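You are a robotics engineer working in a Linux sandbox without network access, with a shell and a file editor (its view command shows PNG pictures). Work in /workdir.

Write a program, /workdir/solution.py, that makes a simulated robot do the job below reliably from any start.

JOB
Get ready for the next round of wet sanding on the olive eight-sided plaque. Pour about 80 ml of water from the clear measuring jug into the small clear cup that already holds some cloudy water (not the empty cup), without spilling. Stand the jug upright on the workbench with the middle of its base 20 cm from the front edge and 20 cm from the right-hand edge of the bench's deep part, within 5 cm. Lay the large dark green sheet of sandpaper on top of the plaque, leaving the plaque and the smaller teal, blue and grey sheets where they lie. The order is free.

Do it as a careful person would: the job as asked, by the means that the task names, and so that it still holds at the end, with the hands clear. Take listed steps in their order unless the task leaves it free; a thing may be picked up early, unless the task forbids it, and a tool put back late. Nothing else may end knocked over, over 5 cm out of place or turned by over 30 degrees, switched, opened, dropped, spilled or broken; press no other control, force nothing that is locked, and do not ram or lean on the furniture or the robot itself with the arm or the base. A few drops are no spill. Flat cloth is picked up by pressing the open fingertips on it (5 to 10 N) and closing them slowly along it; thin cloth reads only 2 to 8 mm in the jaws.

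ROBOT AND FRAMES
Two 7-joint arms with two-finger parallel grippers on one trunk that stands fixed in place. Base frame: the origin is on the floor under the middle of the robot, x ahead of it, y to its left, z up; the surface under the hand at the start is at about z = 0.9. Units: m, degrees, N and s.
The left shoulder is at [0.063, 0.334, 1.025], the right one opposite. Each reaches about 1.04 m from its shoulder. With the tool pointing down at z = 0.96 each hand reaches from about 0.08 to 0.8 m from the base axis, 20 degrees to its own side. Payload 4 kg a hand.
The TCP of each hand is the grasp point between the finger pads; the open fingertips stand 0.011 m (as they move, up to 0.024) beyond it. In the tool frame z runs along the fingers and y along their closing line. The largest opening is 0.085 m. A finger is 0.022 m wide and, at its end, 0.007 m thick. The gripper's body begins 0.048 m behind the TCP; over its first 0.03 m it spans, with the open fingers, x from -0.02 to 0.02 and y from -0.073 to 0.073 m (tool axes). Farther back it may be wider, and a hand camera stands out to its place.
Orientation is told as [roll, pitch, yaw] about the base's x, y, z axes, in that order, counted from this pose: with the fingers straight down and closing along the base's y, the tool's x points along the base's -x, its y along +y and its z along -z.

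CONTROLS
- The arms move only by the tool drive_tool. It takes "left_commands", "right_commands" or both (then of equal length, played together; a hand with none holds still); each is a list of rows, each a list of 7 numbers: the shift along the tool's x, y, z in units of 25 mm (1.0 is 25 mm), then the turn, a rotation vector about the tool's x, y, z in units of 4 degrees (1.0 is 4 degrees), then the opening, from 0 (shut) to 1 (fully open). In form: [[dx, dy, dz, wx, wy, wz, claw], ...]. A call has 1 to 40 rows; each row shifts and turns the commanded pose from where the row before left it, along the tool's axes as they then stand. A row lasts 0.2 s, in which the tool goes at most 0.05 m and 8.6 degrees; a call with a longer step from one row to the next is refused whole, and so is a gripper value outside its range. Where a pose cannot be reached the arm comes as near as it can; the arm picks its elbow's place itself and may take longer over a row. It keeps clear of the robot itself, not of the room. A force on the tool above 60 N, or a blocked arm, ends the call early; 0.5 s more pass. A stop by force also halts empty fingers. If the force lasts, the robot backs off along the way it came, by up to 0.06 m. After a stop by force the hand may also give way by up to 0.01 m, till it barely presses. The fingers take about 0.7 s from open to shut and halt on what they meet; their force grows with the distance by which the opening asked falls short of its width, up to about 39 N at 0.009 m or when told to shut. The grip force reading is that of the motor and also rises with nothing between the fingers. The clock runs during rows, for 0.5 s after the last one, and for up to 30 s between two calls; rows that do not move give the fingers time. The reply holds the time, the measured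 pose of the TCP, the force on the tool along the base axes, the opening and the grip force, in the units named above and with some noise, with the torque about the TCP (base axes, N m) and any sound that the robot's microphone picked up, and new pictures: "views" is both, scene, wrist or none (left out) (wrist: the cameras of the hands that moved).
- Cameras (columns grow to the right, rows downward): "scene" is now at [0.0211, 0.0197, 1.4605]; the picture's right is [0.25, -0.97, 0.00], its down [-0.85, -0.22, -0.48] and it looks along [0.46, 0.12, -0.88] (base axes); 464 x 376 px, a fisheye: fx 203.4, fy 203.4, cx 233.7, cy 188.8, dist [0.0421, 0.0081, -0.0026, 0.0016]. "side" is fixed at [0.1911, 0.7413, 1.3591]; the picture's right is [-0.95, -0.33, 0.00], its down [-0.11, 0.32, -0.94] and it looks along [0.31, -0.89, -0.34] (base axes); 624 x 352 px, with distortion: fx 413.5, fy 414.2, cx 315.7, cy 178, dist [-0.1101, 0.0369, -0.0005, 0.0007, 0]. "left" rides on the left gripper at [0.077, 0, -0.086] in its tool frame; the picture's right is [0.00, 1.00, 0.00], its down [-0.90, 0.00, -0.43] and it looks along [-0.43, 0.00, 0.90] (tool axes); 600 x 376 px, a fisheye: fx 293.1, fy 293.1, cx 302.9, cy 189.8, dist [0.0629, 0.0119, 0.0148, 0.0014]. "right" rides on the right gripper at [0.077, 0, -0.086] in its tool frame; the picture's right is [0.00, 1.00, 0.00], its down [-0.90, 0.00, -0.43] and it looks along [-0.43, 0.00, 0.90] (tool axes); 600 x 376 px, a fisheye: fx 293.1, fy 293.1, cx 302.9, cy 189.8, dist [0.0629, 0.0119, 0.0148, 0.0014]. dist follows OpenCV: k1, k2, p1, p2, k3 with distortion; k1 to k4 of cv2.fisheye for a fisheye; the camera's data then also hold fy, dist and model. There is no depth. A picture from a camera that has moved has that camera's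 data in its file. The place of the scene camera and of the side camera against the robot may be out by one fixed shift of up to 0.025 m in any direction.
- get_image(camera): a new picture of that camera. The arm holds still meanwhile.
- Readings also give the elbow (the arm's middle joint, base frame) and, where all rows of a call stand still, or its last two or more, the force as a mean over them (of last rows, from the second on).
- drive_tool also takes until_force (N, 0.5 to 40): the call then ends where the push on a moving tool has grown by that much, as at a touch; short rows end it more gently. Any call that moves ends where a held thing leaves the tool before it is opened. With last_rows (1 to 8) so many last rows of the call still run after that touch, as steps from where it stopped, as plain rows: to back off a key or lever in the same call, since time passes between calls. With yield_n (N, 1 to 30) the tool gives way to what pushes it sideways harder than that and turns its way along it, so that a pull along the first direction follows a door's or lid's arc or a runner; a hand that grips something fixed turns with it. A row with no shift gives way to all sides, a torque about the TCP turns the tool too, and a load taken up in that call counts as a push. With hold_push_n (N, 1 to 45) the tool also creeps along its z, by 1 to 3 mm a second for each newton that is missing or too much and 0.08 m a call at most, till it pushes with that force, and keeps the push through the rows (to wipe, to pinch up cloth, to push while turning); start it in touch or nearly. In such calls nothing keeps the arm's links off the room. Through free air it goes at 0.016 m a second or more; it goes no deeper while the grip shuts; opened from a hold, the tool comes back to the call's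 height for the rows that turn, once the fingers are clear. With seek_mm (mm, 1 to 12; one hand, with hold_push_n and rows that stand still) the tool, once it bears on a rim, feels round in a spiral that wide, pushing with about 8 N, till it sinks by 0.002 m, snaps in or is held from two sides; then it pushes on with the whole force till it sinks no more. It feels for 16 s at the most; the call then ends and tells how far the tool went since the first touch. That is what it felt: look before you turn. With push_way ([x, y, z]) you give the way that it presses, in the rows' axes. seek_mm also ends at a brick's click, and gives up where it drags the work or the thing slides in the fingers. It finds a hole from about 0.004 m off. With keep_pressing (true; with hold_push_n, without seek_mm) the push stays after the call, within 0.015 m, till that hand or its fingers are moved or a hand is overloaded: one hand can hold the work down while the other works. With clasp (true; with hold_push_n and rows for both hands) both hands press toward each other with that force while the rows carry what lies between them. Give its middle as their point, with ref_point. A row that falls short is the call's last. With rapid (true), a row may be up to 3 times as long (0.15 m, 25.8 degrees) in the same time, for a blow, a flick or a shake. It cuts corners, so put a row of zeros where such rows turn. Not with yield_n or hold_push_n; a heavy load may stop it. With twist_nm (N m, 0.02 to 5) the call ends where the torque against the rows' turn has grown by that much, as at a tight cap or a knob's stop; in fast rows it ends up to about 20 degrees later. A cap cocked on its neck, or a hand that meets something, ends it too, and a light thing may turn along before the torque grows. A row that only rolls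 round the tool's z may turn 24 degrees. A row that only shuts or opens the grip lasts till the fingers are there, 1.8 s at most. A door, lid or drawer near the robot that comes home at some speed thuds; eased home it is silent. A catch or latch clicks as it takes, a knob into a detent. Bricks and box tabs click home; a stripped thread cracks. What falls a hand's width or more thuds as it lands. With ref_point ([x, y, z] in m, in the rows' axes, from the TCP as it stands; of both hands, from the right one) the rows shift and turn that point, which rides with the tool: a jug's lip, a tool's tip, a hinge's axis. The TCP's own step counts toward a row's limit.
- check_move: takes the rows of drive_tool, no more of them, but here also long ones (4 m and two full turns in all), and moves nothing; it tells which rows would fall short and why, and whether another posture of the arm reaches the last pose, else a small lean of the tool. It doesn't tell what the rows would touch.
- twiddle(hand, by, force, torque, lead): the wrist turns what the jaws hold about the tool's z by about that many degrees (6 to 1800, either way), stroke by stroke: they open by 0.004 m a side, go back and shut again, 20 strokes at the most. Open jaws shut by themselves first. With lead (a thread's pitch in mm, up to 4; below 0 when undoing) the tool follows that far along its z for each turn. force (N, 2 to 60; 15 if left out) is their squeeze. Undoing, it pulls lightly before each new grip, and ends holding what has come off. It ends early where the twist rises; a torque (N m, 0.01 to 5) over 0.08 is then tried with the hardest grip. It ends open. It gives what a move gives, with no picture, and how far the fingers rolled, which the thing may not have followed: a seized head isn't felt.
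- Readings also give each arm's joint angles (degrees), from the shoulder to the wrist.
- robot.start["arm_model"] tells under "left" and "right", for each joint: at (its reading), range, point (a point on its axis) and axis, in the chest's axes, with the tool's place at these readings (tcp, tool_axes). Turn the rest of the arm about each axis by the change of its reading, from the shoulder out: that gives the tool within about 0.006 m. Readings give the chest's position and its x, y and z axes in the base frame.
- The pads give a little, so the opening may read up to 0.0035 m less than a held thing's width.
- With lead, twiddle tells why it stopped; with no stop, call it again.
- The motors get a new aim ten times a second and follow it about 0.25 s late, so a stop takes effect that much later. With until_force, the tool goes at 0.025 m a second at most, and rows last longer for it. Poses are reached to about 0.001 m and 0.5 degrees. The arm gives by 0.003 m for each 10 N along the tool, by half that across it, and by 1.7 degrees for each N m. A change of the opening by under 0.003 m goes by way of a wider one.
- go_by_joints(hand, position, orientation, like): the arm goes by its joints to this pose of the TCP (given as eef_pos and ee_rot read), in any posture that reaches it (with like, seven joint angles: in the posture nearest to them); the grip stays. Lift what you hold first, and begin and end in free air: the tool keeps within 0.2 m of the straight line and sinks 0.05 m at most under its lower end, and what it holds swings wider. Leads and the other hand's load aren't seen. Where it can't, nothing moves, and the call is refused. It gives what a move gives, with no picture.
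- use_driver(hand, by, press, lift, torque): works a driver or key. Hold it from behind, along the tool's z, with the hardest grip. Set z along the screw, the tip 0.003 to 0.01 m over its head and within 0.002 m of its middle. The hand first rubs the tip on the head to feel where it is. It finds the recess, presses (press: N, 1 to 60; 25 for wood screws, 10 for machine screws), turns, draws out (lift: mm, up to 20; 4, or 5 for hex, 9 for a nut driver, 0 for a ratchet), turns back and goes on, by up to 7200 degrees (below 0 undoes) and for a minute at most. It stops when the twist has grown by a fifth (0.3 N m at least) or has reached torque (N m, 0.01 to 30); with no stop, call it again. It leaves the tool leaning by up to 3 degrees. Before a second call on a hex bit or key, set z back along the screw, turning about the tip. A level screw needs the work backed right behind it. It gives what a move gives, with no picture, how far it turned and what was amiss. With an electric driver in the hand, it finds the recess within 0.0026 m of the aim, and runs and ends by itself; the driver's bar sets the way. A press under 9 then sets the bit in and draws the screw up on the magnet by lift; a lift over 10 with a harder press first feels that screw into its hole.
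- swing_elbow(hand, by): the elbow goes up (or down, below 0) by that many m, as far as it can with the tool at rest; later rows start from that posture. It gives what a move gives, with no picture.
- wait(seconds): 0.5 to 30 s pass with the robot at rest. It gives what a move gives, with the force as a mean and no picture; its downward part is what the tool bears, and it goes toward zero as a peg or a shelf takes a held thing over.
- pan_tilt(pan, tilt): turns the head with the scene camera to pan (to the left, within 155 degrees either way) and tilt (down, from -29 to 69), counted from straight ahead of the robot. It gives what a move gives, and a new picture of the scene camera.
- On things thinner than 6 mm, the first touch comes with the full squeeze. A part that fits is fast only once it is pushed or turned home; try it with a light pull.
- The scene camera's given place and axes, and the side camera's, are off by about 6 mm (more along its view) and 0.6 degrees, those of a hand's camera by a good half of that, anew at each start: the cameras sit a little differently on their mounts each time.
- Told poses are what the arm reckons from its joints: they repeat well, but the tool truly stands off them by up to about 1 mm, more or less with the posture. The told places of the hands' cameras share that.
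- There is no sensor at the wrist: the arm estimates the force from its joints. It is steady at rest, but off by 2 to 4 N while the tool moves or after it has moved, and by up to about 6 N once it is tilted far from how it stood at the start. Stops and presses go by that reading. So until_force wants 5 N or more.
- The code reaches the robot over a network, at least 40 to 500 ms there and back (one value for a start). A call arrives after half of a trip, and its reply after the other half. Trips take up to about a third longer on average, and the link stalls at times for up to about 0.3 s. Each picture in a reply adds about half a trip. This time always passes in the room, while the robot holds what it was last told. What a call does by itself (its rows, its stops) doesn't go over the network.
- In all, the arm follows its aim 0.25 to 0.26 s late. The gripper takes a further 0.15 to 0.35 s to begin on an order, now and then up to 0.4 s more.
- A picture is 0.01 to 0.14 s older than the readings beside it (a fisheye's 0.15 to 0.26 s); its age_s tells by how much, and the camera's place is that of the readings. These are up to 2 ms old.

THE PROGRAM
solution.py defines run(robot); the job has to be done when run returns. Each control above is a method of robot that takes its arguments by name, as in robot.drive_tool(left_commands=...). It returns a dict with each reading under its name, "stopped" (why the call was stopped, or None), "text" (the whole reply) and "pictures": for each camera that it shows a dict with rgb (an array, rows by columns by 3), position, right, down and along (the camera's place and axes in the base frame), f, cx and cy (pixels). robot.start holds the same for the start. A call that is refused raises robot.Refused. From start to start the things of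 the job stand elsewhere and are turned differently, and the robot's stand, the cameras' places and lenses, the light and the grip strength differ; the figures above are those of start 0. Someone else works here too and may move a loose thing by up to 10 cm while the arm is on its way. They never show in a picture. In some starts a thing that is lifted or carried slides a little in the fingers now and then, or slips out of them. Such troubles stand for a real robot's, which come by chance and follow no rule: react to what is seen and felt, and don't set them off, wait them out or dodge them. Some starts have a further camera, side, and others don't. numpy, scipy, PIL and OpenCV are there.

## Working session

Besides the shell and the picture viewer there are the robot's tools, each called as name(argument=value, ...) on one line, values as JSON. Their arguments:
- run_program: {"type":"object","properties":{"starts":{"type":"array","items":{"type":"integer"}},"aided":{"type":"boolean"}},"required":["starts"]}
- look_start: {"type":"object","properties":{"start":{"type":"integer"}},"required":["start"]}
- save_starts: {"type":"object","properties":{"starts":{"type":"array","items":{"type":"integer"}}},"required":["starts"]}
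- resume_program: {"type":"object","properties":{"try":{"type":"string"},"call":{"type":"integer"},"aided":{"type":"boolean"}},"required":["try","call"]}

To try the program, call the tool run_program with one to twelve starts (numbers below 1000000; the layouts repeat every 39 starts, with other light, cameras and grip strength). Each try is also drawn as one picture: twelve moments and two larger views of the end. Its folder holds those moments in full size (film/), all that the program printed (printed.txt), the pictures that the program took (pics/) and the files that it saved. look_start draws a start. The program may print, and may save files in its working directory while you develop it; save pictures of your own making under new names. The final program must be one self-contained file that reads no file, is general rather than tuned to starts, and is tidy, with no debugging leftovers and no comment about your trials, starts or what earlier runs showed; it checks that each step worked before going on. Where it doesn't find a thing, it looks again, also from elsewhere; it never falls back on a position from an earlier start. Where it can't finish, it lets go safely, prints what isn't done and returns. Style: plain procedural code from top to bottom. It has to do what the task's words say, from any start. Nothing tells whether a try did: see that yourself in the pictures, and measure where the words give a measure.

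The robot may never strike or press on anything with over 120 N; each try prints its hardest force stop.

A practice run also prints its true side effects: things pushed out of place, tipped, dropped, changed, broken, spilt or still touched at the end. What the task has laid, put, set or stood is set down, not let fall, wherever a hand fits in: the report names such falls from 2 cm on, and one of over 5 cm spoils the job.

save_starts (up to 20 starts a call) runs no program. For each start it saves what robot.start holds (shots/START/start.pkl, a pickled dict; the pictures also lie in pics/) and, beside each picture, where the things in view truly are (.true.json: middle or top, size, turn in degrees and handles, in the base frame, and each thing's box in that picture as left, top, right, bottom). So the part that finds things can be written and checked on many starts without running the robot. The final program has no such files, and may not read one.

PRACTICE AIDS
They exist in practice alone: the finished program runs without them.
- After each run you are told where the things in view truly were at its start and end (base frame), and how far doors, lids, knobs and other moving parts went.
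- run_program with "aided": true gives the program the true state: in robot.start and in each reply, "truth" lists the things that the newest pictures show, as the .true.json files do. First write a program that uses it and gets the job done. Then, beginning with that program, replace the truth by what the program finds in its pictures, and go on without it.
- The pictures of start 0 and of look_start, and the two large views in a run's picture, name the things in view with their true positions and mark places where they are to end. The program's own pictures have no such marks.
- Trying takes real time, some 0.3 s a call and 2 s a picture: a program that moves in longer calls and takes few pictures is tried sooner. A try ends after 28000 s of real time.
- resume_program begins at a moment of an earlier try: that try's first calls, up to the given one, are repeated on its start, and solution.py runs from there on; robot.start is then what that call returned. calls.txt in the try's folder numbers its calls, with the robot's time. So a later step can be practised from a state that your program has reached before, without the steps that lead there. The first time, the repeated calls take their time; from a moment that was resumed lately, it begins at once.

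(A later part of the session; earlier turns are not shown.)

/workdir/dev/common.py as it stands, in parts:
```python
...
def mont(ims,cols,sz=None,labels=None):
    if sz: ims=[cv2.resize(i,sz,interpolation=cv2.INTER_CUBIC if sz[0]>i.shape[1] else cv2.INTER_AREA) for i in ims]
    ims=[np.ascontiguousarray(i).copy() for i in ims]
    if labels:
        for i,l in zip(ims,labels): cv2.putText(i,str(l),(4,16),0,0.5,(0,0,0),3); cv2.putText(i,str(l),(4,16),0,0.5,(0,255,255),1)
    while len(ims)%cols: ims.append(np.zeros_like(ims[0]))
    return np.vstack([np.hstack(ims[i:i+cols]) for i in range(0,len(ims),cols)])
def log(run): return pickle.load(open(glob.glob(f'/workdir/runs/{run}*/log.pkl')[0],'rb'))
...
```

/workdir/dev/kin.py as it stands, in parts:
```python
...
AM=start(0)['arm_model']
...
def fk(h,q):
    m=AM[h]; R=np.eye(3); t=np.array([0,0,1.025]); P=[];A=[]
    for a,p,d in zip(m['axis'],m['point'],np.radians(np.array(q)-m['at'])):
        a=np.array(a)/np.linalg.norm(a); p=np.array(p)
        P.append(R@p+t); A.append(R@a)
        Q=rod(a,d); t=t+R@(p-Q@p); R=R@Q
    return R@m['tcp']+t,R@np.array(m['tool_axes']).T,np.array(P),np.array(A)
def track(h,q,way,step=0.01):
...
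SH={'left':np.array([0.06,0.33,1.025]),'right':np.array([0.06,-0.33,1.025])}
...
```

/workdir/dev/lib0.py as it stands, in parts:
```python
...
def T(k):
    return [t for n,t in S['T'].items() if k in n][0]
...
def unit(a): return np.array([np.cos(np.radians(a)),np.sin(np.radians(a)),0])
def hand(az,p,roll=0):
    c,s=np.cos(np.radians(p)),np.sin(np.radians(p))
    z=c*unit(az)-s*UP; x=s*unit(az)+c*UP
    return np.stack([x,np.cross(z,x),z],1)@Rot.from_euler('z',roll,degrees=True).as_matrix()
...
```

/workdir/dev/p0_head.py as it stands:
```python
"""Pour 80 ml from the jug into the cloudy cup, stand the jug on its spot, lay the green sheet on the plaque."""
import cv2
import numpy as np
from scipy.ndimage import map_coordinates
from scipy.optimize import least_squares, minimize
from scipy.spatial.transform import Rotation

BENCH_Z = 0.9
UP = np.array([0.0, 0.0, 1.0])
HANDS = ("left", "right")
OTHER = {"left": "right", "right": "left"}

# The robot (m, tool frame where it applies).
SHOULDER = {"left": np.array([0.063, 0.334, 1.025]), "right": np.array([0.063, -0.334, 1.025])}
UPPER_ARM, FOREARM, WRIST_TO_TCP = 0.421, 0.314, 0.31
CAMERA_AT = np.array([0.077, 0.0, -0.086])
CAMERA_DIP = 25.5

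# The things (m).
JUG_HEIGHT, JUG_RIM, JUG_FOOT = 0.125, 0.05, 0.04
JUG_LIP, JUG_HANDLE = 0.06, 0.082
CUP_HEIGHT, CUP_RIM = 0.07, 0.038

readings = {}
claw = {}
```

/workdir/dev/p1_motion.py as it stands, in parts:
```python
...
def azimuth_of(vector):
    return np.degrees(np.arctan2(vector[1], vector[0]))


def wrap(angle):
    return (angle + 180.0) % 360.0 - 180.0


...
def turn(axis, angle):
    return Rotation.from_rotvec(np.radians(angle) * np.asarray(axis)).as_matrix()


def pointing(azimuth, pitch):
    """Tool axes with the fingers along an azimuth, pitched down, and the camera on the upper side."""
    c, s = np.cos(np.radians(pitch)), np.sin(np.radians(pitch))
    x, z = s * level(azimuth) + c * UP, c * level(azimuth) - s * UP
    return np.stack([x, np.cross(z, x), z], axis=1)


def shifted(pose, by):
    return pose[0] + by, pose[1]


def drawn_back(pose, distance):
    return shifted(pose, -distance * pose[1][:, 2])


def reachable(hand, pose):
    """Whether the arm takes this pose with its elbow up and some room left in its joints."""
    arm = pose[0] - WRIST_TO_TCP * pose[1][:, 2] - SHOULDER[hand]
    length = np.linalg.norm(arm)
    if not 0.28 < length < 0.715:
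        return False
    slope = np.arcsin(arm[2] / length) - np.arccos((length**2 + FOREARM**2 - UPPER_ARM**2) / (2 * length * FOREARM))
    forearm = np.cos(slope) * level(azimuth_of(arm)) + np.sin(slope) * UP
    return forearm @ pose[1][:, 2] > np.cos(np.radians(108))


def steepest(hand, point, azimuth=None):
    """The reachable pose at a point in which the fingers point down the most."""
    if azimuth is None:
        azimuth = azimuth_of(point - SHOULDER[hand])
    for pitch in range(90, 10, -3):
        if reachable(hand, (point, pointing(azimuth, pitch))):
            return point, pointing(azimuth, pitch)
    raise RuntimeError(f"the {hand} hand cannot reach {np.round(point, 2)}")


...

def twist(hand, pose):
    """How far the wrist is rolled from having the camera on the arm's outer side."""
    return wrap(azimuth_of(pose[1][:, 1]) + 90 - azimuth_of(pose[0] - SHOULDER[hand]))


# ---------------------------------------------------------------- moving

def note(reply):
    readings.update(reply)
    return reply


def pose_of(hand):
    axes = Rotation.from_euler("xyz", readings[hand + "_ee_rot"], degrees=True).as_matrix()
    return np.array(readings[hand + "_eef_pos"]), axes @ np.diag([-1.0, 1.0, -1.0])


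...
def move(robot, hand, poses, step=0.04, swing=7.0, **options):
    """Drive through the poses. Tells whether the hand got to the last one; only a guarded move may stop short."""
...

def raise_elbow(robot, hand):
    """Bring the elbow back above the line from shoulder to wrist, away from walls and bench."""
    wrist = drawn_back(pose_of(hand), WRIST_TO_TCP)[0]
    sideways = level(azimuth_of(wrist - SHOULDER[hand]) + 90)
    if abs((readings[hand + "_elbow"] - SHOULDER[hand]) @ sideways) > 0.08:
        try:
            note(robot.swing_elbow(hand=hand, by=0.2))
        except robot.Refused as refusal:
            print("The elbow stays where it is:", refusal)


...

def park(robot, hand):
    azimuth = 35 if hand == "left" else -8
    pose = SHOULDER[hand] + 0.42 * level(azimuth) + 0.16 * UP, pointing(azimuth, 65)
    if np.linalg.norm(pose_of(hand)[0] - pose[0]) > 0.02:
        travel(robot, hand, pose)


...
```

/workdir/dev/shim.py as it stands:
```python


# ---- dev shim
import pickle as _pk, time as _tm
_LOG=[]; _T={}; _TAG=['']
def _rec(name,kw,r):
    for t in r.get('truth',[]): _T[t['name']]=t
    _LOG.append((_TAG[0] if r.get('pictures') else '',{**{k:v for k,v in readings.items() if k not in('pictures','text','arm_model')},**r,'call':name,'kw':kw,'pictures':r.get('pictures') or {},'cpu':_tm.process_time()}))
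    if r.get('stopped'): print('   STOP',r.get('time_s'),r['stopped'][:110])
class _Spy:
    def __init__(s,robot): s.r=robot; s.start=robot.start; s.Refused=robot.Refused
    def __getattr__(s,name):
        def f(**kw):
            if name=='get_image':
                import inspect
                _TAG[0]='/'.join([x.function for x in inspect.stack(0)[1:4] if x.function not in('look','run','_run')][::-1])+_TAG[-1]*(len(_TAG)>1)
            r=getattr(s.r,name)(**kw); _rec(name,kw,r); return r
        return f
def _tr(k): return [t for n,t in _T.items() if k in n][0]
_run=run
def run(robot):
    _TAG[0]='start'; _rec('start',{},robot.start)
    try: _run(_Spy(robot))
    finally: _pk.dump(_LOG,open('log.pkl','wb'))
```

```bash
cd /workdir; ls -l --time-style=full-iso runs/006*/log.pkl runs/006*/pics/000_left.png | cut -c30-; for s in 30 37; do echo; head -19 runs/006_start$s/printed.txt | cut -c1-170; done; cat > /tmp/t.py <<'E'
import sys; sys.path.insert(0,'/workdir/dev')
from common import *
for s in (30,37):
    L=log(f'006_start{s}')
    for i,(t,r) in enumerate(L):
        x=[l for l in r.get('text','').split('\n') if not l.startswith(('time','left_','right_','chest','head','stopped in')) and 'joints allow' not in l]
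        if x and r['call']!='get_image': print(s,i,r['time_s'],r['call'],str(x)[:260])
im=[cv2.imread(f'runs/006_start{s}/film.png')[200:600] for s in (30,37)]; cv2.imwrite('/tmp/a.png',np.vstack(im))
E
python3 /tmp/t.py
```

```text
1806 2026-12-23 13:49:05.011939134 +0000 runs/006_start30/log.pkl
2227 1970-01-01 00:00:00.000000000 +0000 runs/006_start30/pics/000_left.png
8360 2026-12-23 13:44:23.475927259 +0000 runs/006_start32/log.pkl
5326 1970-01-01 00:00:00.000000000 +0000 runs/006_start32/pics/000_left.png
3958 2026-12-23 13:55:28.591955312 +0000 runs/006_start37/log.pkl
0074 1970-01-01 00:00:00.000000000 +0000 runs/006_start37/pics/000_left.png

29.0 top [0.35, -0.097, 0.962] -80.0 0 [0.9, 1.025] 0.0851 0.0851
29.0 left -5.0 -3.7979962650879315 -0.996917333733128
39.4 prerim [0.35, -0.097, 0.962] -80.0 0 [0.9, 1.025] 0.0424 0.0851
47.2 rimlift [0.35, -0.098, 0.997] -80.0 0 [0.934, 1.06] 0.0044 0.0851
52.3 rimmoved [0.43, -0.001, 0.998] -86.0 0 [0.936, 1.061] 0.0044 0.0851
68.5 top [0.431, -0.001, 0.962] -86.0 0 [0.9, 1.025] 0.034 0.0851
77.0 [14.2, 23.3, 32.0, 106.8, -68.2, 95.9, 134.0] [0.226, -0.295, 1.4098]
88.9 prehandle [0.427, 0.0, 0.963] -85.0 0 [0.9, 1.025] 0.0851 0.0684
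96.1 held [0.434, -0.011, 0.973] -84.0 13 [0.895, 1.05] 0.0844 0.022
96.1 [17.6, 30.8, 29.7, 113.9, -73.5, 86.1, 145.0] [0.27, -0.27, 1.384]
   STOP 99.1 stopped in row 10 (right hand): the held thing left the tool; the commanded pose is now the measured one
100.4 near [0.433, -0.077, 0.976] -52.0 17 [0.89, 1.061] 0.0847 0.0
109.3 p42 [0.433, -0.077, 0.975] -52.0 17 [0.89, 1.061] 0.0847 0.0
109.3 [27.7, 21.1, 48.9, 86.3, -39.2, 79.3, 91.0] [0.202, -0.2639, 1.416]
116.5 poured [0.433, -0.077, 0.975] -52.0 17 [0.89, 1.061] 0.0847 0.0
124.2 poured [0.433, -0.077, 0.975] -52.0 17 [0.89, 1.06] 0.0847 0.0
132.6 back [0.414, -0.033, 0.974] -42.0 15 [0.89, 1.058] 0.0847 0.0
144.8 [10.3, 33.7, 27.5, 113.5, -70.8, 90.4, 150.0] [0.2931, -0.294, 1.3729]
155.0 stood [0.422, -0.022, 0.962] -26.0 0 [0.9, 1.025] 0.0847 0.0851

28.8 top [0.744, 0.059, 0.962] -116.0 0 [0.9, 1.025] 0.0851 0.0851
28.8 left 31.0 -47.54730577272264 -0.936795862042583
34.4 prerim [0.744, 0.059, 0.962] -116.0 0 [0.9, 1.025] 0.0423 0.0851
42.0 rimlift [0.743, 0.055, 0.997] -119.0 2 [0.932, 1.062] 0.0055 0.0851
49.7 rimmoved [0.482, 0.048, 0.999] -88.0 2 [0.933, 1.064] 0.0055 0.0851
67.4 top [0.482, 0.051, 0.962] -87.0 0 [0.9, 1.025] 0.034 0.0851
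80.7 [-37.9, 51.4, -52.3, 104.1, -58.5, 59.8, 132.2] [0.312, -0.536, 1.291]
92.3 prehandle [0.482, 0.051, 0.962] -87.0 0 [0.9, 1.025] 0.0851 0.0683
99.8 held [0.483, 0.041, 0.978] -88.0 22 [0.892, 1.064] 0.0851 0.0216
99.8 [-31.8, 60.0, -51.7, 106.5, -61.7, 50.5, 142.4] [0.364, -0.5271, 1.2392]
107.2 near [0.767, -0.167, 1.001] -148.0 43 [0.905, 1.098] 0.0851 0.0216
114.8 p42 [0.807, -0.142, 1.007] -149.0 61 [0.911, 1.102] 0.0851 0.0216
114.8 [-24.1, 53.3, -74.8, 68.4, -122.2, -47.1, 170.2] [0.3601, -0.4748, 1.2811]
120.9 poured [0.813, -0.138, 1.013] -148.0 66 [0.919, 1.106] 0.0851 0.0216
127.2 poured [0.815, -0.138, 1.015] -149.0 66 [0.922, 1.108] 0.0851 0.0216
135.6 back [0.629, -0.048, 0.993] -116.0 27 [0.901, 1.085] 0.0851 0.0216
   STOP 141.6 stopped in row 20 (right hand): the force on the tool changed by as much as was asked; the commanded pose now 
144.5 [-44.1, 100.3, -110.7, 114.4, -86.4, -34.6, 174.5] [0.348, -0.629, 0.9562]
158.1 stood [0.594, -0.045, 0.962] -111.0 0 [0.9, 1.025] 0.0851 0.0851
30 39 84.1 swing_elbow ['left hand out of reach, approached as far as the arm can: row 1']
30 105 201.9 drive_tool ['right hand out of reach, approached as far as the arm can: row 4 (row 4: joint 6 at its end (1 is at the shoulder); short by 0.004 m and 0.0 degrees)']
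30 106 202.9 drive_tool ['right hand out of reach, approached as far as the arm can: row 1 (row 1: joint 6 at its end (1 is at the shoulder); short by 0.004 m and 0.0 degrees)']
37 58 117.6 drive_tool ['right hand out of reach, approached as far as the arm can: row 4 (row 4: joint 7 at its end (1 is at the shoulder); short by 0.003 m and 1.0 degrees)']
37 63 124.0 drive_tool ['right hand out of reach, approached as far as the arm can: row 5 (row 5: joint 7 at its end (1 is at the shoulder); short by 0.008 m and 3.0 degrees)']
37 68 134.2 drive_tool ['right hand out of reach, approached as far as the arm can: row 25 (row 25: joint 7 at its end (1 is at the shoulder); short by 0.008 m and 2.0 degrees)']
37 74 144.5 drive_tool ['right hand out of reach, approached as far as the arm can: row 1 (row 1: joint 7 at its end (1 is at the shoulder); short by 0.019 m and 5.0 degrees)']
37 77 156.7 swing_elbow ['right hand out of reach, approached as far as the arm can: row 1']
37 81 164.3 swing_elbow ['right hand out of reach, approached as far as the arm can: row 1']
37 106 212.0 drive_tool ['right hand out of reach, approached as far as the arm can: row 3 (row 3: joint 7 at its end (1 is at the shoulder); short by 0.03 m and 0.0 degrees)']
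37 107 213.4 drive_tool ['right hand out of reach, approached as far as the arm can: row 1 (row 1: joint 7 at its end (1 is at the shoulder); short by 0.028 m and 0.0 degrees)']
```

View /tmp/a.png

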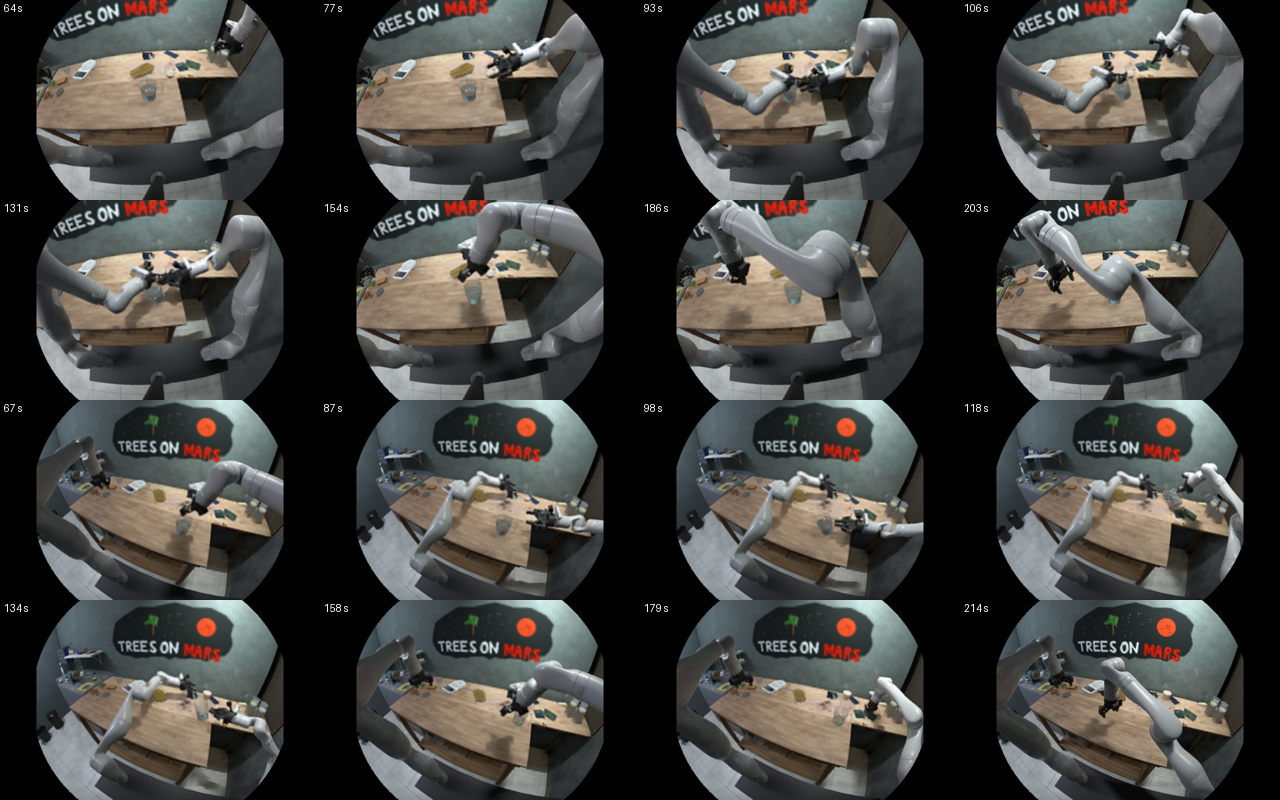

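```bash
cd /workdir; cat > /tmp/t.py <<'E'
import sys; sys.path.insert(0,'/workdir/dev')
from common import *
P=[]
for s in (30,32,37):
    L=log(f'006_start{s}')
    for i,(t,r) in enumerate(L):
        if r['call']=='swing_elbow' and s!=30:
            h=r['kw']['hand']; print(s,i,h,L[i-1][1][h+'_elbow'],r[h+'_elbow'],r[h+'_joint angles'],round(r['time_s']-L[i-1][1]['time_s'],1))
        if 'held' in t or 'rimlift' in t:
            h=list(r['pictures'])[0]; print(s,i,t,r[h+'_grip_force'],r[h+'_width'],r[h+'_force'],r[h+'_wrist_torque'])
        if s==37 and any(k in t for k in('prehandle','held','prerim','rimlift','near')): P+=[(t,p['rgb'][:,:,::-1]) for p in r['pictures'].values()]
cv2.imwrite('/tmp/a.png',mont([p[1] for p in P],3,(500,313),[p[0] for p in P]))
E
python3 /tmp/t.py; sed -n 38,48p runs/006_start37/calls.txt
```

```text
30 23 :rimlift 25.5 0.0044 [-0.3, -0.3, -5.5] [-0.12, 0.16, -0.1]
30 49 :held 27.5 0.022 [-6.5, -5.0, -26.2] [-0.61, -0.56, -0.06]
32 22 :rimlift 27.3 0.0052 [1.5, 0.1, -4.2] [-0.22, 0.06, -0.02]
32 36 right [0.2732, -0.654, 1.1889] [0.3141, -0.4259, 1.3461] [-19.6, 40.3, -3.3, 98.2, -67.9, 98.5, 140.9] 3.3
37 22 :rimlift 29.7 0.0055 [0.9, -1.3, -7.2] [-0.04, 0.3, -0.22]
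37 37 right [0.3361, -0.6411, 1.0889] [0.312, -0.536, 1.291] [-37.9, 51.4, -52.3, 104.1, -58.5, 59.8, 132.2] 3.4
37 48 :held 30.8 0.0216 [3.6, -0.4, -2.9] [-0.39, -0.33, 0.25]
37 77 right [0.34, -0.3609, 1.3382] [0.1637, -0.2931, 1.4312] [22.8, 15.5, -26.6, 84.1, -170.2, -56.4, 173.0] 3.4
37 81 right [0.247, -0.4448, 1.3841] [0.2271, -0.3721, 1.4089] [-12.1, 24.5, -22.7, 81.5, -163.1, -40.7, 168.1] 2.2
38 87.1 s drive_tool
39 88.5 s wait
40 88.9 s get_image
41 90.9 s drive_tool
42 92.3 s wait
43 92.6 s get_image
44 94.5 s drive_tool
45 96.3 s drive_tool
46 98.4 s drive_tool
47 99.8 s wait
48 100.1 s get_image
```

View /tmp/a.png

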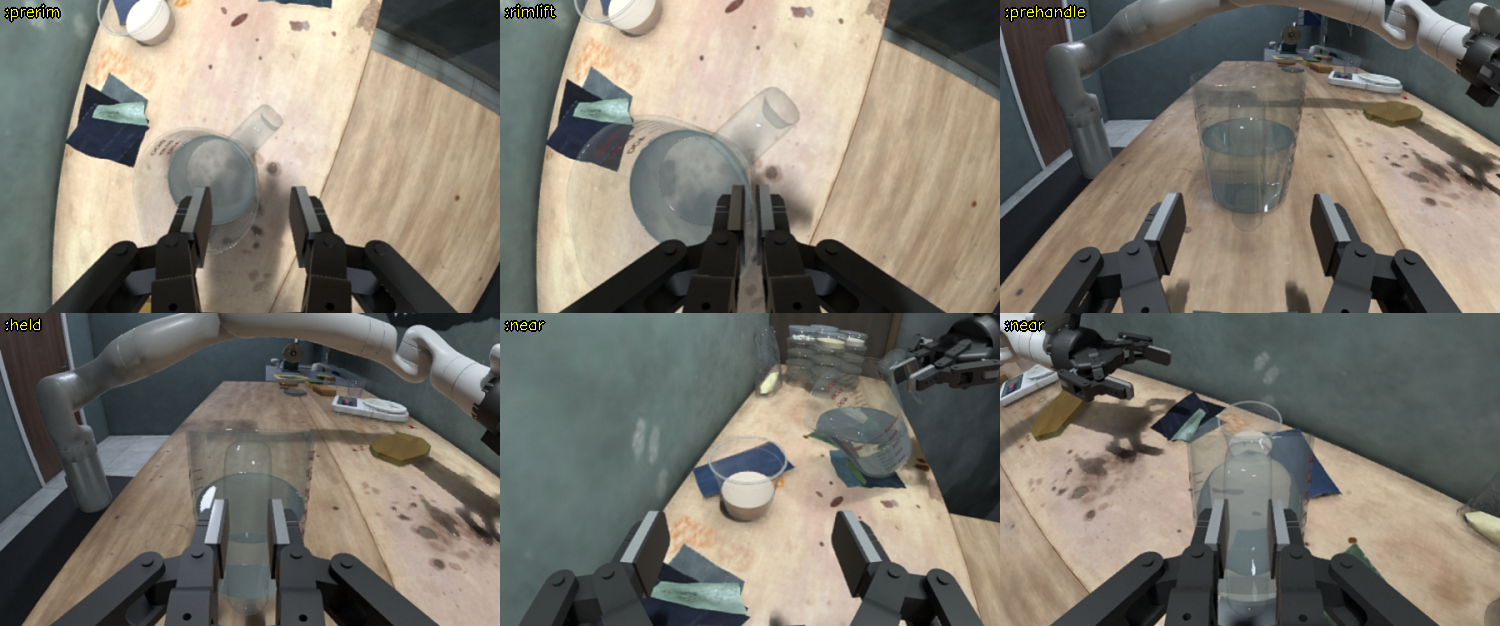

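```bash
cd /workdir; python3 - <<'E'
s=open('dev/p1_motion.py').read()
a=s.index('def reachable'); b=s.index('def steepest')
s=s[:a]+'''def posture(hand, pose, bend=1):
    """Joint angles for a pose with the elbow straight up; bend is 1 for a wrist bent down, -1 for one bent up."""
    arm = drawn_back(pose, WRIST_TO_TCP)[0] - SHOULDER[hand]
    length, azimuth = np.linalg.norm(arm), azimuth_of(arm)
    slope = np.degrees(np.arcsin(arm[2] / length))
    upper, fore = (np.degrees(np.arccos(np.clip((length**2 + a**2 - b**2) / (2 * length * a), -1, 1)))
                   for a, b in ((UPPER_ARM, FOREARM), (FOREARM, UPPER_ARM)))
    wrist = pointing(azimuth, fore - slope).T @ pose[1]
    first, last = azimuth_of(-bend * wrist[:, 2]), -azimuth_of(bend * wrist[2])
    sign = 1 if hand == "right" else -1
    return [sign * azimuth, 90 - slope - upper, 0.0, upper + fore,
            -sign * first, bend * np.degrees(np.arccos(np.clip(wrist[2, 2], -1, 1))), -sign * last]


def reachable(hand, pose):
    """Whether the arm takes this pose with its elbow up and some room left in its joints."""
    joints = posture(hand, pose)
    return 27 < joints[3] < 138 and joints[5] < 108


'''+s[b:]
a=s.index('def twist'); b=s.index('# ---------------------------------------------------------------- moving')
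s=s[:a]+'''def twist(hand, pose):
    """How far the wrist is rolled from having the camera on the arm's outer side."""
    return wrap(azimuth_of(pose[1][:, 1]) + 90 - azimuth_of(pose[0] - SHOULDER[hand]))


'''+s[b:]
a=s.index('def raise_elbow'); b=s.index('def park')
s=s[:a]+'''def aloft(pose):
    """The pose drawn up and back till the fingers are above everything that stands on the bench."""
    way_out = UP - pose[1][:, 2] if pose[1][2, 2] < -0.6 else UP
    return shifted(pose, way_out * max(BENCH_Z + 0.19 - pose[0][2], 0) / way_out[2])


def travel(robot, hand, pose, bend=1):
    """Take the hand to a pose, over the things on the bench, and with the elbow kept up and away from the walls."""
    here, there = aloft(pose_of(hand)), aloft(pose)
    if here[0][2] > pose_of(hand)[0][2] + 0.01:
        move(robot, hand, [here])
    try:
        angles = Rotation.from_matrix(there[1] @ TOOL_DOWN).as_euler("xyz", degrees=True)
        note(robot.go_by_joints(hand=hand, position=there[0].tolist(), orientation=angles.tolist(),
                                like=[float(angle) for angle in posture(hand, there, bend)]))
    except robot.Refused as e:
        print('REFUSED', e)
        move(robot, hand, [there])
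    if np.linalg.norm(pose_of(hand)[0] - pose[0]) > 0.005 and not move(robot, hand, [pose]):
        raise RuntimeError(f"the {hand} hand did not get to {np.round(pose[0], 2)}")


'''+s[b:]
s=s.replace("axes @ np.diag([-1.0, 1.0, -1.0])","axes @ TOOL_DOWN")
open('dev/p1_motion.py','w').write(s)
s=open('dev/p0_head.py').read()
s=s.replace("CAMERA_AT =","TOOL_DOWN = np.diag([-1.0, 1.0, -1.0])\nCAMERA_AT =")
open('dev/p0_head.py','w').write(s)
s=open('dev/shim.py').read()
s=s.replace("    if r.get('stopped')","    if name=='go_by_joints' and abs(np.array(kw['like'])-r[kw['hand']+'_joint angles']).max()>20: print('   GBJ',r['time_s'],kw['hand'],np.round(kw['like']),np.round(r[kw['hand']+'_joint angles']))\n    for l in r.get('text','').split('\\n'):\n        if name not in('get_image','check_move') and not l.startswith(('time','left_','right_','chest','head','stopped in')) and 'joints allow' not in l: print('   TXT',r.get('time_s'),l[:150])\n    if r.get('stopped')")
open('dev/shim.py','w').write(s)
E
cat dev/p0_head.py dev/p1_motion.py > dev/mot.py
cat > /tmp/t.py <<'E'
import sys; sys.path.insert(0,'/workdir/dev')
from kin import *
import mot
np.set_printoptions(precision=2,suppress=True,linewidth=170)
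for h in SH:
    for b in (1,-1):
        pose=(np.array([0.55,0,1.0]),hand(60,25,20)); q=mot.posture(h,pose,b); x,X,_,_=fk(h,q)
        print(h,np.round(q),x-pose[0],np.degrees(Rot.from_matrix(X.T@pose[1]).magnitude()).round(1))
def sim(goal,c,A0,P,az):
    goal=np.array([*goal,0.9]); c=np.array([*c,0.9])
    R=hand(A0,P); g=goal+0.082*unit(A0-90)+0.08*UP; lip=R.T@(0.142*unit(A0+90)+0.045*UP)
    def at(t,h,b): Q=mot.turn(unit(az),-t)@hand(az,P); return c-b*unit(az+90)+h*UP-Q@lip,Q
    p0=g-0.05*R[:,2]
    q=mot.posture('right',(p0+0.1*UP,R),-1)
    q2,t=track('right',q,[(p0+0.1*UP,R),(p0,R),(g,R),(g+0.04*UP,R),at(0,0.165,0.05),at(42,0.11,0),at(58,0.10,0)],0.02)
    Q=np.array([x[0] for x in t]); lim=np.array(AM['right']['range'])
    E=np.array([x[1] for x in t]); W=np.array([x[2] for x in t])
    return np.array([np.minimum(Q-lim[:,0],lim[:,1]-Q).min(),abs(Q[:,5]).min(),E[:,1].min()-goal[1]+0.78,E[:,2].min(),np.linalg.norm(W[:,:2]-goal[:2]-[0.33,-0.58],axis=1).min(),max(x[3] for x in t)*1000])
C=[((0.43,0.012),(0.602,-0.14)),((0.43,0.012),(0.65,0.0)),((0.43,-0.04),(0.686,-0.17)),((0.43,0.012),(0.754,-0.068)),((0.48,0.06),(0.804,0.039)),((0.43,0.012),(0.859,-0.111)),((0.48,-0.04),(0.906,-0.183)),((0.48,0.06),(0.902,-0.081))]
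for A0 in (75,):
  for P in (10,25):
    for dA in ((25,0),(40,0),(40,15)):
        o=[]
        for g,c in C:
            d=np.hypot(c[0]-0.06,c[1]+0.33); o.append(sim(g,c,A0,P,np.degrees(np.arctan2(c[1]+0.33,c[0]-0.06))+np.interp(d,[0.58,0.85],dA)))
        o=np.array(o); print(A0,P,dA,'lim',o[:,0].round(0),'j6',o[:,1].round(0),'wall %.2f ez %.2f tubs %.2f err %.1f'%(*o[:,2:5].min(0),o[:,5].max()))
E
python3 /tmp/t.py; sed -n 29,33p runs/006_start37/calls.txt
```

```text
left [ 59.  62.   0.  44.  56. 107. -99.] [-0.   -0.01 -0.  ] 0.0
left [  59.   62.    0.   44. -124. -107.   81.] [-0. -0.  0.] 0.0
right [  15.   27.    0.  121. -117.   46.  129.] [-0.  0. -0.] 0.0
right [ 15.  27.   0. 121.  63. -46. -51.] [-0.  0. -0.] 0.0
75 10 (25, 0) lim [21. 21. 23. 21. 31. 21. 32. 31.] j6 [69. 56. 61. 50. 38. 39. 34. 32.] wall 0.36 ez 1.26 tubs 0.22 err 0.2
75 10 (40, 0) lim [21. 21. 23. 21. 31. 21. 32. 31.] j6 [72. 58. 64. 51. 39. 39. 34. 32.] wall 0.35 ez 1.26 tubs 0.16 err 0.2
75 10 (40, 15) lim [21. 21. 23. 21. 31. 21. 32. 31.] j6 [72. 60. 65. 54. 42. 43. 39. 37.] wall 0.35 ez 1.18 tubs 0.13 err 0.2
75 25 (25, 0) lim [23. 25. 26. 25. 35. 25. 35. 35.] j6 [45. 33. 37. 27. 16. 17. 12.  9.] wall 0.38 ez 1.23 tubs 0.21 err 0.2
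75 25 (40, 0) lim [25. 25. 26. 25. 35. 25. 35. 35.] j6 [52. 36. 42. 29. 16. 17. 12.  9.] wall 0.37 ez 1.23 tubs 0.16 err 0.2
75 25 (40, 15) lim [25. 25. 26. 25. 35. 25. 35. 24.] j6 [52. 38. 43. 32. 19. 21. 16. 13.] wall 0.37 ez 1.17 tubs 0.14 err 0.2
29 62.1 s drive_tool
30 66.0 s drive_tool
31 67.4 s wait
32 67.7 s get_image
33 71.3 s drive_tool
```

```bash
cd /workdir; ls; ls dev; cat dev/p0_head.py dev/p1_motion.py
```

```text
dev
pics
runs
shots
solution.py
start0
a1.py
common.py
e1.py
e2.py
kin.py
lib0.py
mot.py
p0_head.py
p1_motion.py
shim.py
simpour.py
"""Pour 80 ml from the jug into the cloudy cup, stand the jug on its spot, lay the green sheet on the plaque."""
import cv2
import numpy as np
from scipy.ndimage import map_coordinates
from scipy.optimize import least_squares, minimize
from scipy.spatial.transform import Rotation

BENCH_Z = 0.9
UP = np.array([0.0, 0.0, 1.0])
HANDS = ("left", "right")
OTHER = {"left": "right", "right": "left"}

# The robot (m, tool frame where it applies).
SHOULDER = {"left": np.array([0.063, 0.334, 1.025]), "right": np.array([0.063, -0.334, 1.025])}
UPPER_ARM, FOREARM, WRIST_TO_TCP = 0.421, 0.314, 0.31
TOOL_DOWN = np.diag([-1.0, 1.0, -1.0])
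CAMERA_AT = np.array([0.077, 0.0, -0.086])
CAMERA_DIP = 25.5

# The things (m).
JUG_HEIGHT, JUG_RIM, JUG_FOOT = 0.125, 0.05, 0.04
JUG_LIP, JUG_HANDLE = 0.06, 0.082
CUP_HEIGHT, CUP_RIM = 0.07, 0.038

readings = {}
claw = {}


# ---------------------------------------------------------------- geometry

def level(azimuth):
    """The level unit vector with this azimuth."""
    return np.array([np.cos(np.radians(azimuth)), np.sin(np.radians(azimuth)), 0.0])


def azimuth_of(vector):
    return np.degrees(np.arctan2(vector[1], vector[0]))


def wrap(angle):
    return (angle + 180.0) % 360.0 - 180.0


def apart(a, b):
    """The level distance between two points."""
    return np.hypot(a[0] - b[0], a[1] - b[1])


def turn(axis, angle):
    return Rotation.from_rotvec(np.radians(angle) * np.asarray(axis)).as_matrix()


def pointing(azimuth, pitch):
    """Tool axes with the fingers along an azimuth, pitched down, and the camera on the upper side."""
    c, s = np.cos(np.radians(pitch)), np.sin(np.radians(pitch))
    x, z = s * level(azimuth) + c * UP, c * level(azimuth) - s * UP
    return np.stack([x, np.cross(z, x), z], axis=1)


def shifted(pose, by):
    return pose[0] + by, pose[1]


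def drawn_back(pose, distance):
    return shifted(pose, -distance * pose[1][:, 2])


def posture(hand, pose, bend=1):
    """Joint angles for a pose with the elbow straight up; bend is 1 for a wrist bent down, -1 for one bent up."""
    arm = drawn_back(pose, WRIST_TO_TCP)[0] - SHOULDER[hand]
    length, azimuth = np.linalg.norm(arm), azimuth_of(arm)
    slope = np.degrees(np.arcsin(arm[2] / length))
    upper, fore = (np.degrees(np.arccos(np.clip((length**2 + a**2 - b**2) / (2 * length * a), -1, 1)))
                   for a, b in ((UPPER_ARM, FOREARM), (FOREARM, UPPER_ARM)))
    wrist = pointing(azimuth, fore - slope).T @ pose[1]
    first, last = azimuth_of(-bend * wrist[:, 2]), -azimuth_of(bend * wrist[2])
    sign = 1 if hand == "right" else -1
    return [sign * azimuth, 90 - slope - upper, 0.0, upper + fore,
            -sign * first, bend * np.degrees(np.arccos(np.clip(wrist[2, 2], -1, 1))), -sign * last]


def reachable(hand, pose):
    """Whether the arm takes this pose with its elbow up and some room left in its joints."""
    joints = posture(hand, pose)
    return 27 < joints[3] < 138 and joints[5] < 108


def steepest(hand, point, azimuth=None):
    """The reachable pose at a point in which the fingers point down the most."""
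    if azimuth is None:
        azimuth = azimuth_of(point - SHOULDER[hand])
    for pitch in range(90, 10, -3):
        if reachable(hand, (point, pointing(azimuth, pitch))):
            return point, pointing(azimuth, pitch)
    raise RuntimeError(f"the {hand} hand cannot reach {np.round(point, 2)}")


def viewing(hand, target, distance, elevation, azimuth=None):
    """A pose whose camera looks at the target, from as near that elevation as the arm reaches."""
    if azimuth is None:
        azimuth = azimuth_of(target - SHOULDER[hand])
    for step in range(20):
        dip = max(elevation - 3 * step, min(elevation, 45))
        axes = pointing(azimuth, dip - CAMERA_DIP)
        camera = target - (distance + 0.006 * step) * pointing(azimuth, dip)[:, 2]
        if reachable(hand, (camera - axes @ CAMERA_AT, axes)):
            return camera - axes @ CAMERA_AT, axes
    raise RuntimeError(f"the {hand} camera cannot get a view of {np.round(target, 2)}")


def twist(hand, pose):
    """How far the wrist is rolled from having the camera on the arm's outer side."""
    return wrap(azimuth_of(pose[1][:, 1]) + 90 - azimuth_of(pose[0] - SHOULDER[hand]))


# ---------------------------------------------------------------- moving

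def note(reply):
    readings.update(reply)
    return reply


def pose_of(hand):
    axes = Rotation.from_euler("xyz", readings[hand + "_ee_rot"], degrees=True).as_matrix()
    return np.array(readings[hand + "_eef_pos"]), axes @ TOOL_DOWN


def rows_through(hand, start, poses, step, swing):
    """Rows that lead through the poses, each of at most `step` m and `swing` degrees."""
    rows, (point, axes) = [], start
    for to_point, to_axes in poses:
        rotation = Rotation.from_matrix(axes.T @ to_axes).as_rotvec(degrees=True)
        count = int(max(np.linalg.norm(to_point - point) / step, np.linalg.norm(rotation) / swing)) + 1
        for _ in range(count):
            shift = axes.T @ (to_point - point) / count
            rows.append(np.r_[shift / 0.025, rotation / count / 4, claw[hand]].tolist())
            axes = axes @ Rotation.from_rotvec(rotation / count, degrees=True).as_matrix()
        point = to_point
    return rows


def move(robot, hand, poses, step=0.04, swing=7.0, **options):
    """Drive through the poses. Tells whether the hand got to the last one; only a guarded move may stop short."""
    rows = rows_through(hand, pose_of(hand), poses, step, swing)
    for first in range(0, len(rows), 40):
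        if note(robot.drive_tool(**{hand + "_commands": rows[first:first + 40]}, **options))["stopped"]:
            return False
    return np.linalg.norm(pose_of(hand)[0] - poses[-1][0]) < 0.012


def aloft(pose):
    """The pose drawn up and back till the fingers are above everything that stands on the bench."""
    way_out = UP - pose[1][:, 2] if pose[1][2, 2] < -0.6 else UP
    return shifted(pose, way_out * max(BENCH_Z + 0.19 - pose[0][2], 0) / way_out[2])


def travel(robot, hand, pose, bend=1):
    """Take the hand to a pose, over the things on the bench, and with the elbow kept up and away from the walls."""
    here, there = aloft(pose_of(hand)), aloft(pose)
    if here[0][2] > pose_of(hand)[0][2] + 0.01:
        move(robot, hand, [here])
    try:
        angles = Rotation.from_matrix(there[1] @ TOOL_DOWN).as_euler("xyz", degrees=True)
        note(robot.go_by_joints(hand=hand, position=there[0].tolist(), orientation=angles.tolist(),
                                like=[float(angle) for angle in posture(hand, there, bend)]))
    except robot.Refused as e:
        print('REFUSED', e)
        move(robot, hand, [there])
    if np.linalg.norm(pose_of(hand)[0] - pose[0]) > 0.005 and not move(robot, hand, [pose]):
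        raise RuntimeError(f"the {hand} hand did not get to {np.round(pose[0], 2)}")


def park(robot, hand):
    azimuth = 35 if hand == "left" else -8
    pose = SHOULDER[hand] + 0.42 * level(azimuth) + 0.16 * UP, pointing(azimuth, 65)
    if np.linalg.norm(pose_of(hand)[0] - pose[0]) > 0.02:
        travel(robot, hand, pose)


def set_claw(robot, hand, opening, rows=1, **options):
    steps = np.linspace(claw[hand], opening, rows + 1)[1:]
    claw[hand] = opening
    note(robot.drive_tool(**{hand + "_commands": [[0, 0, 0, 0, 0, 0, float(s)] for s in steps]}, **options))
    return readings[hand + "_width"]
```

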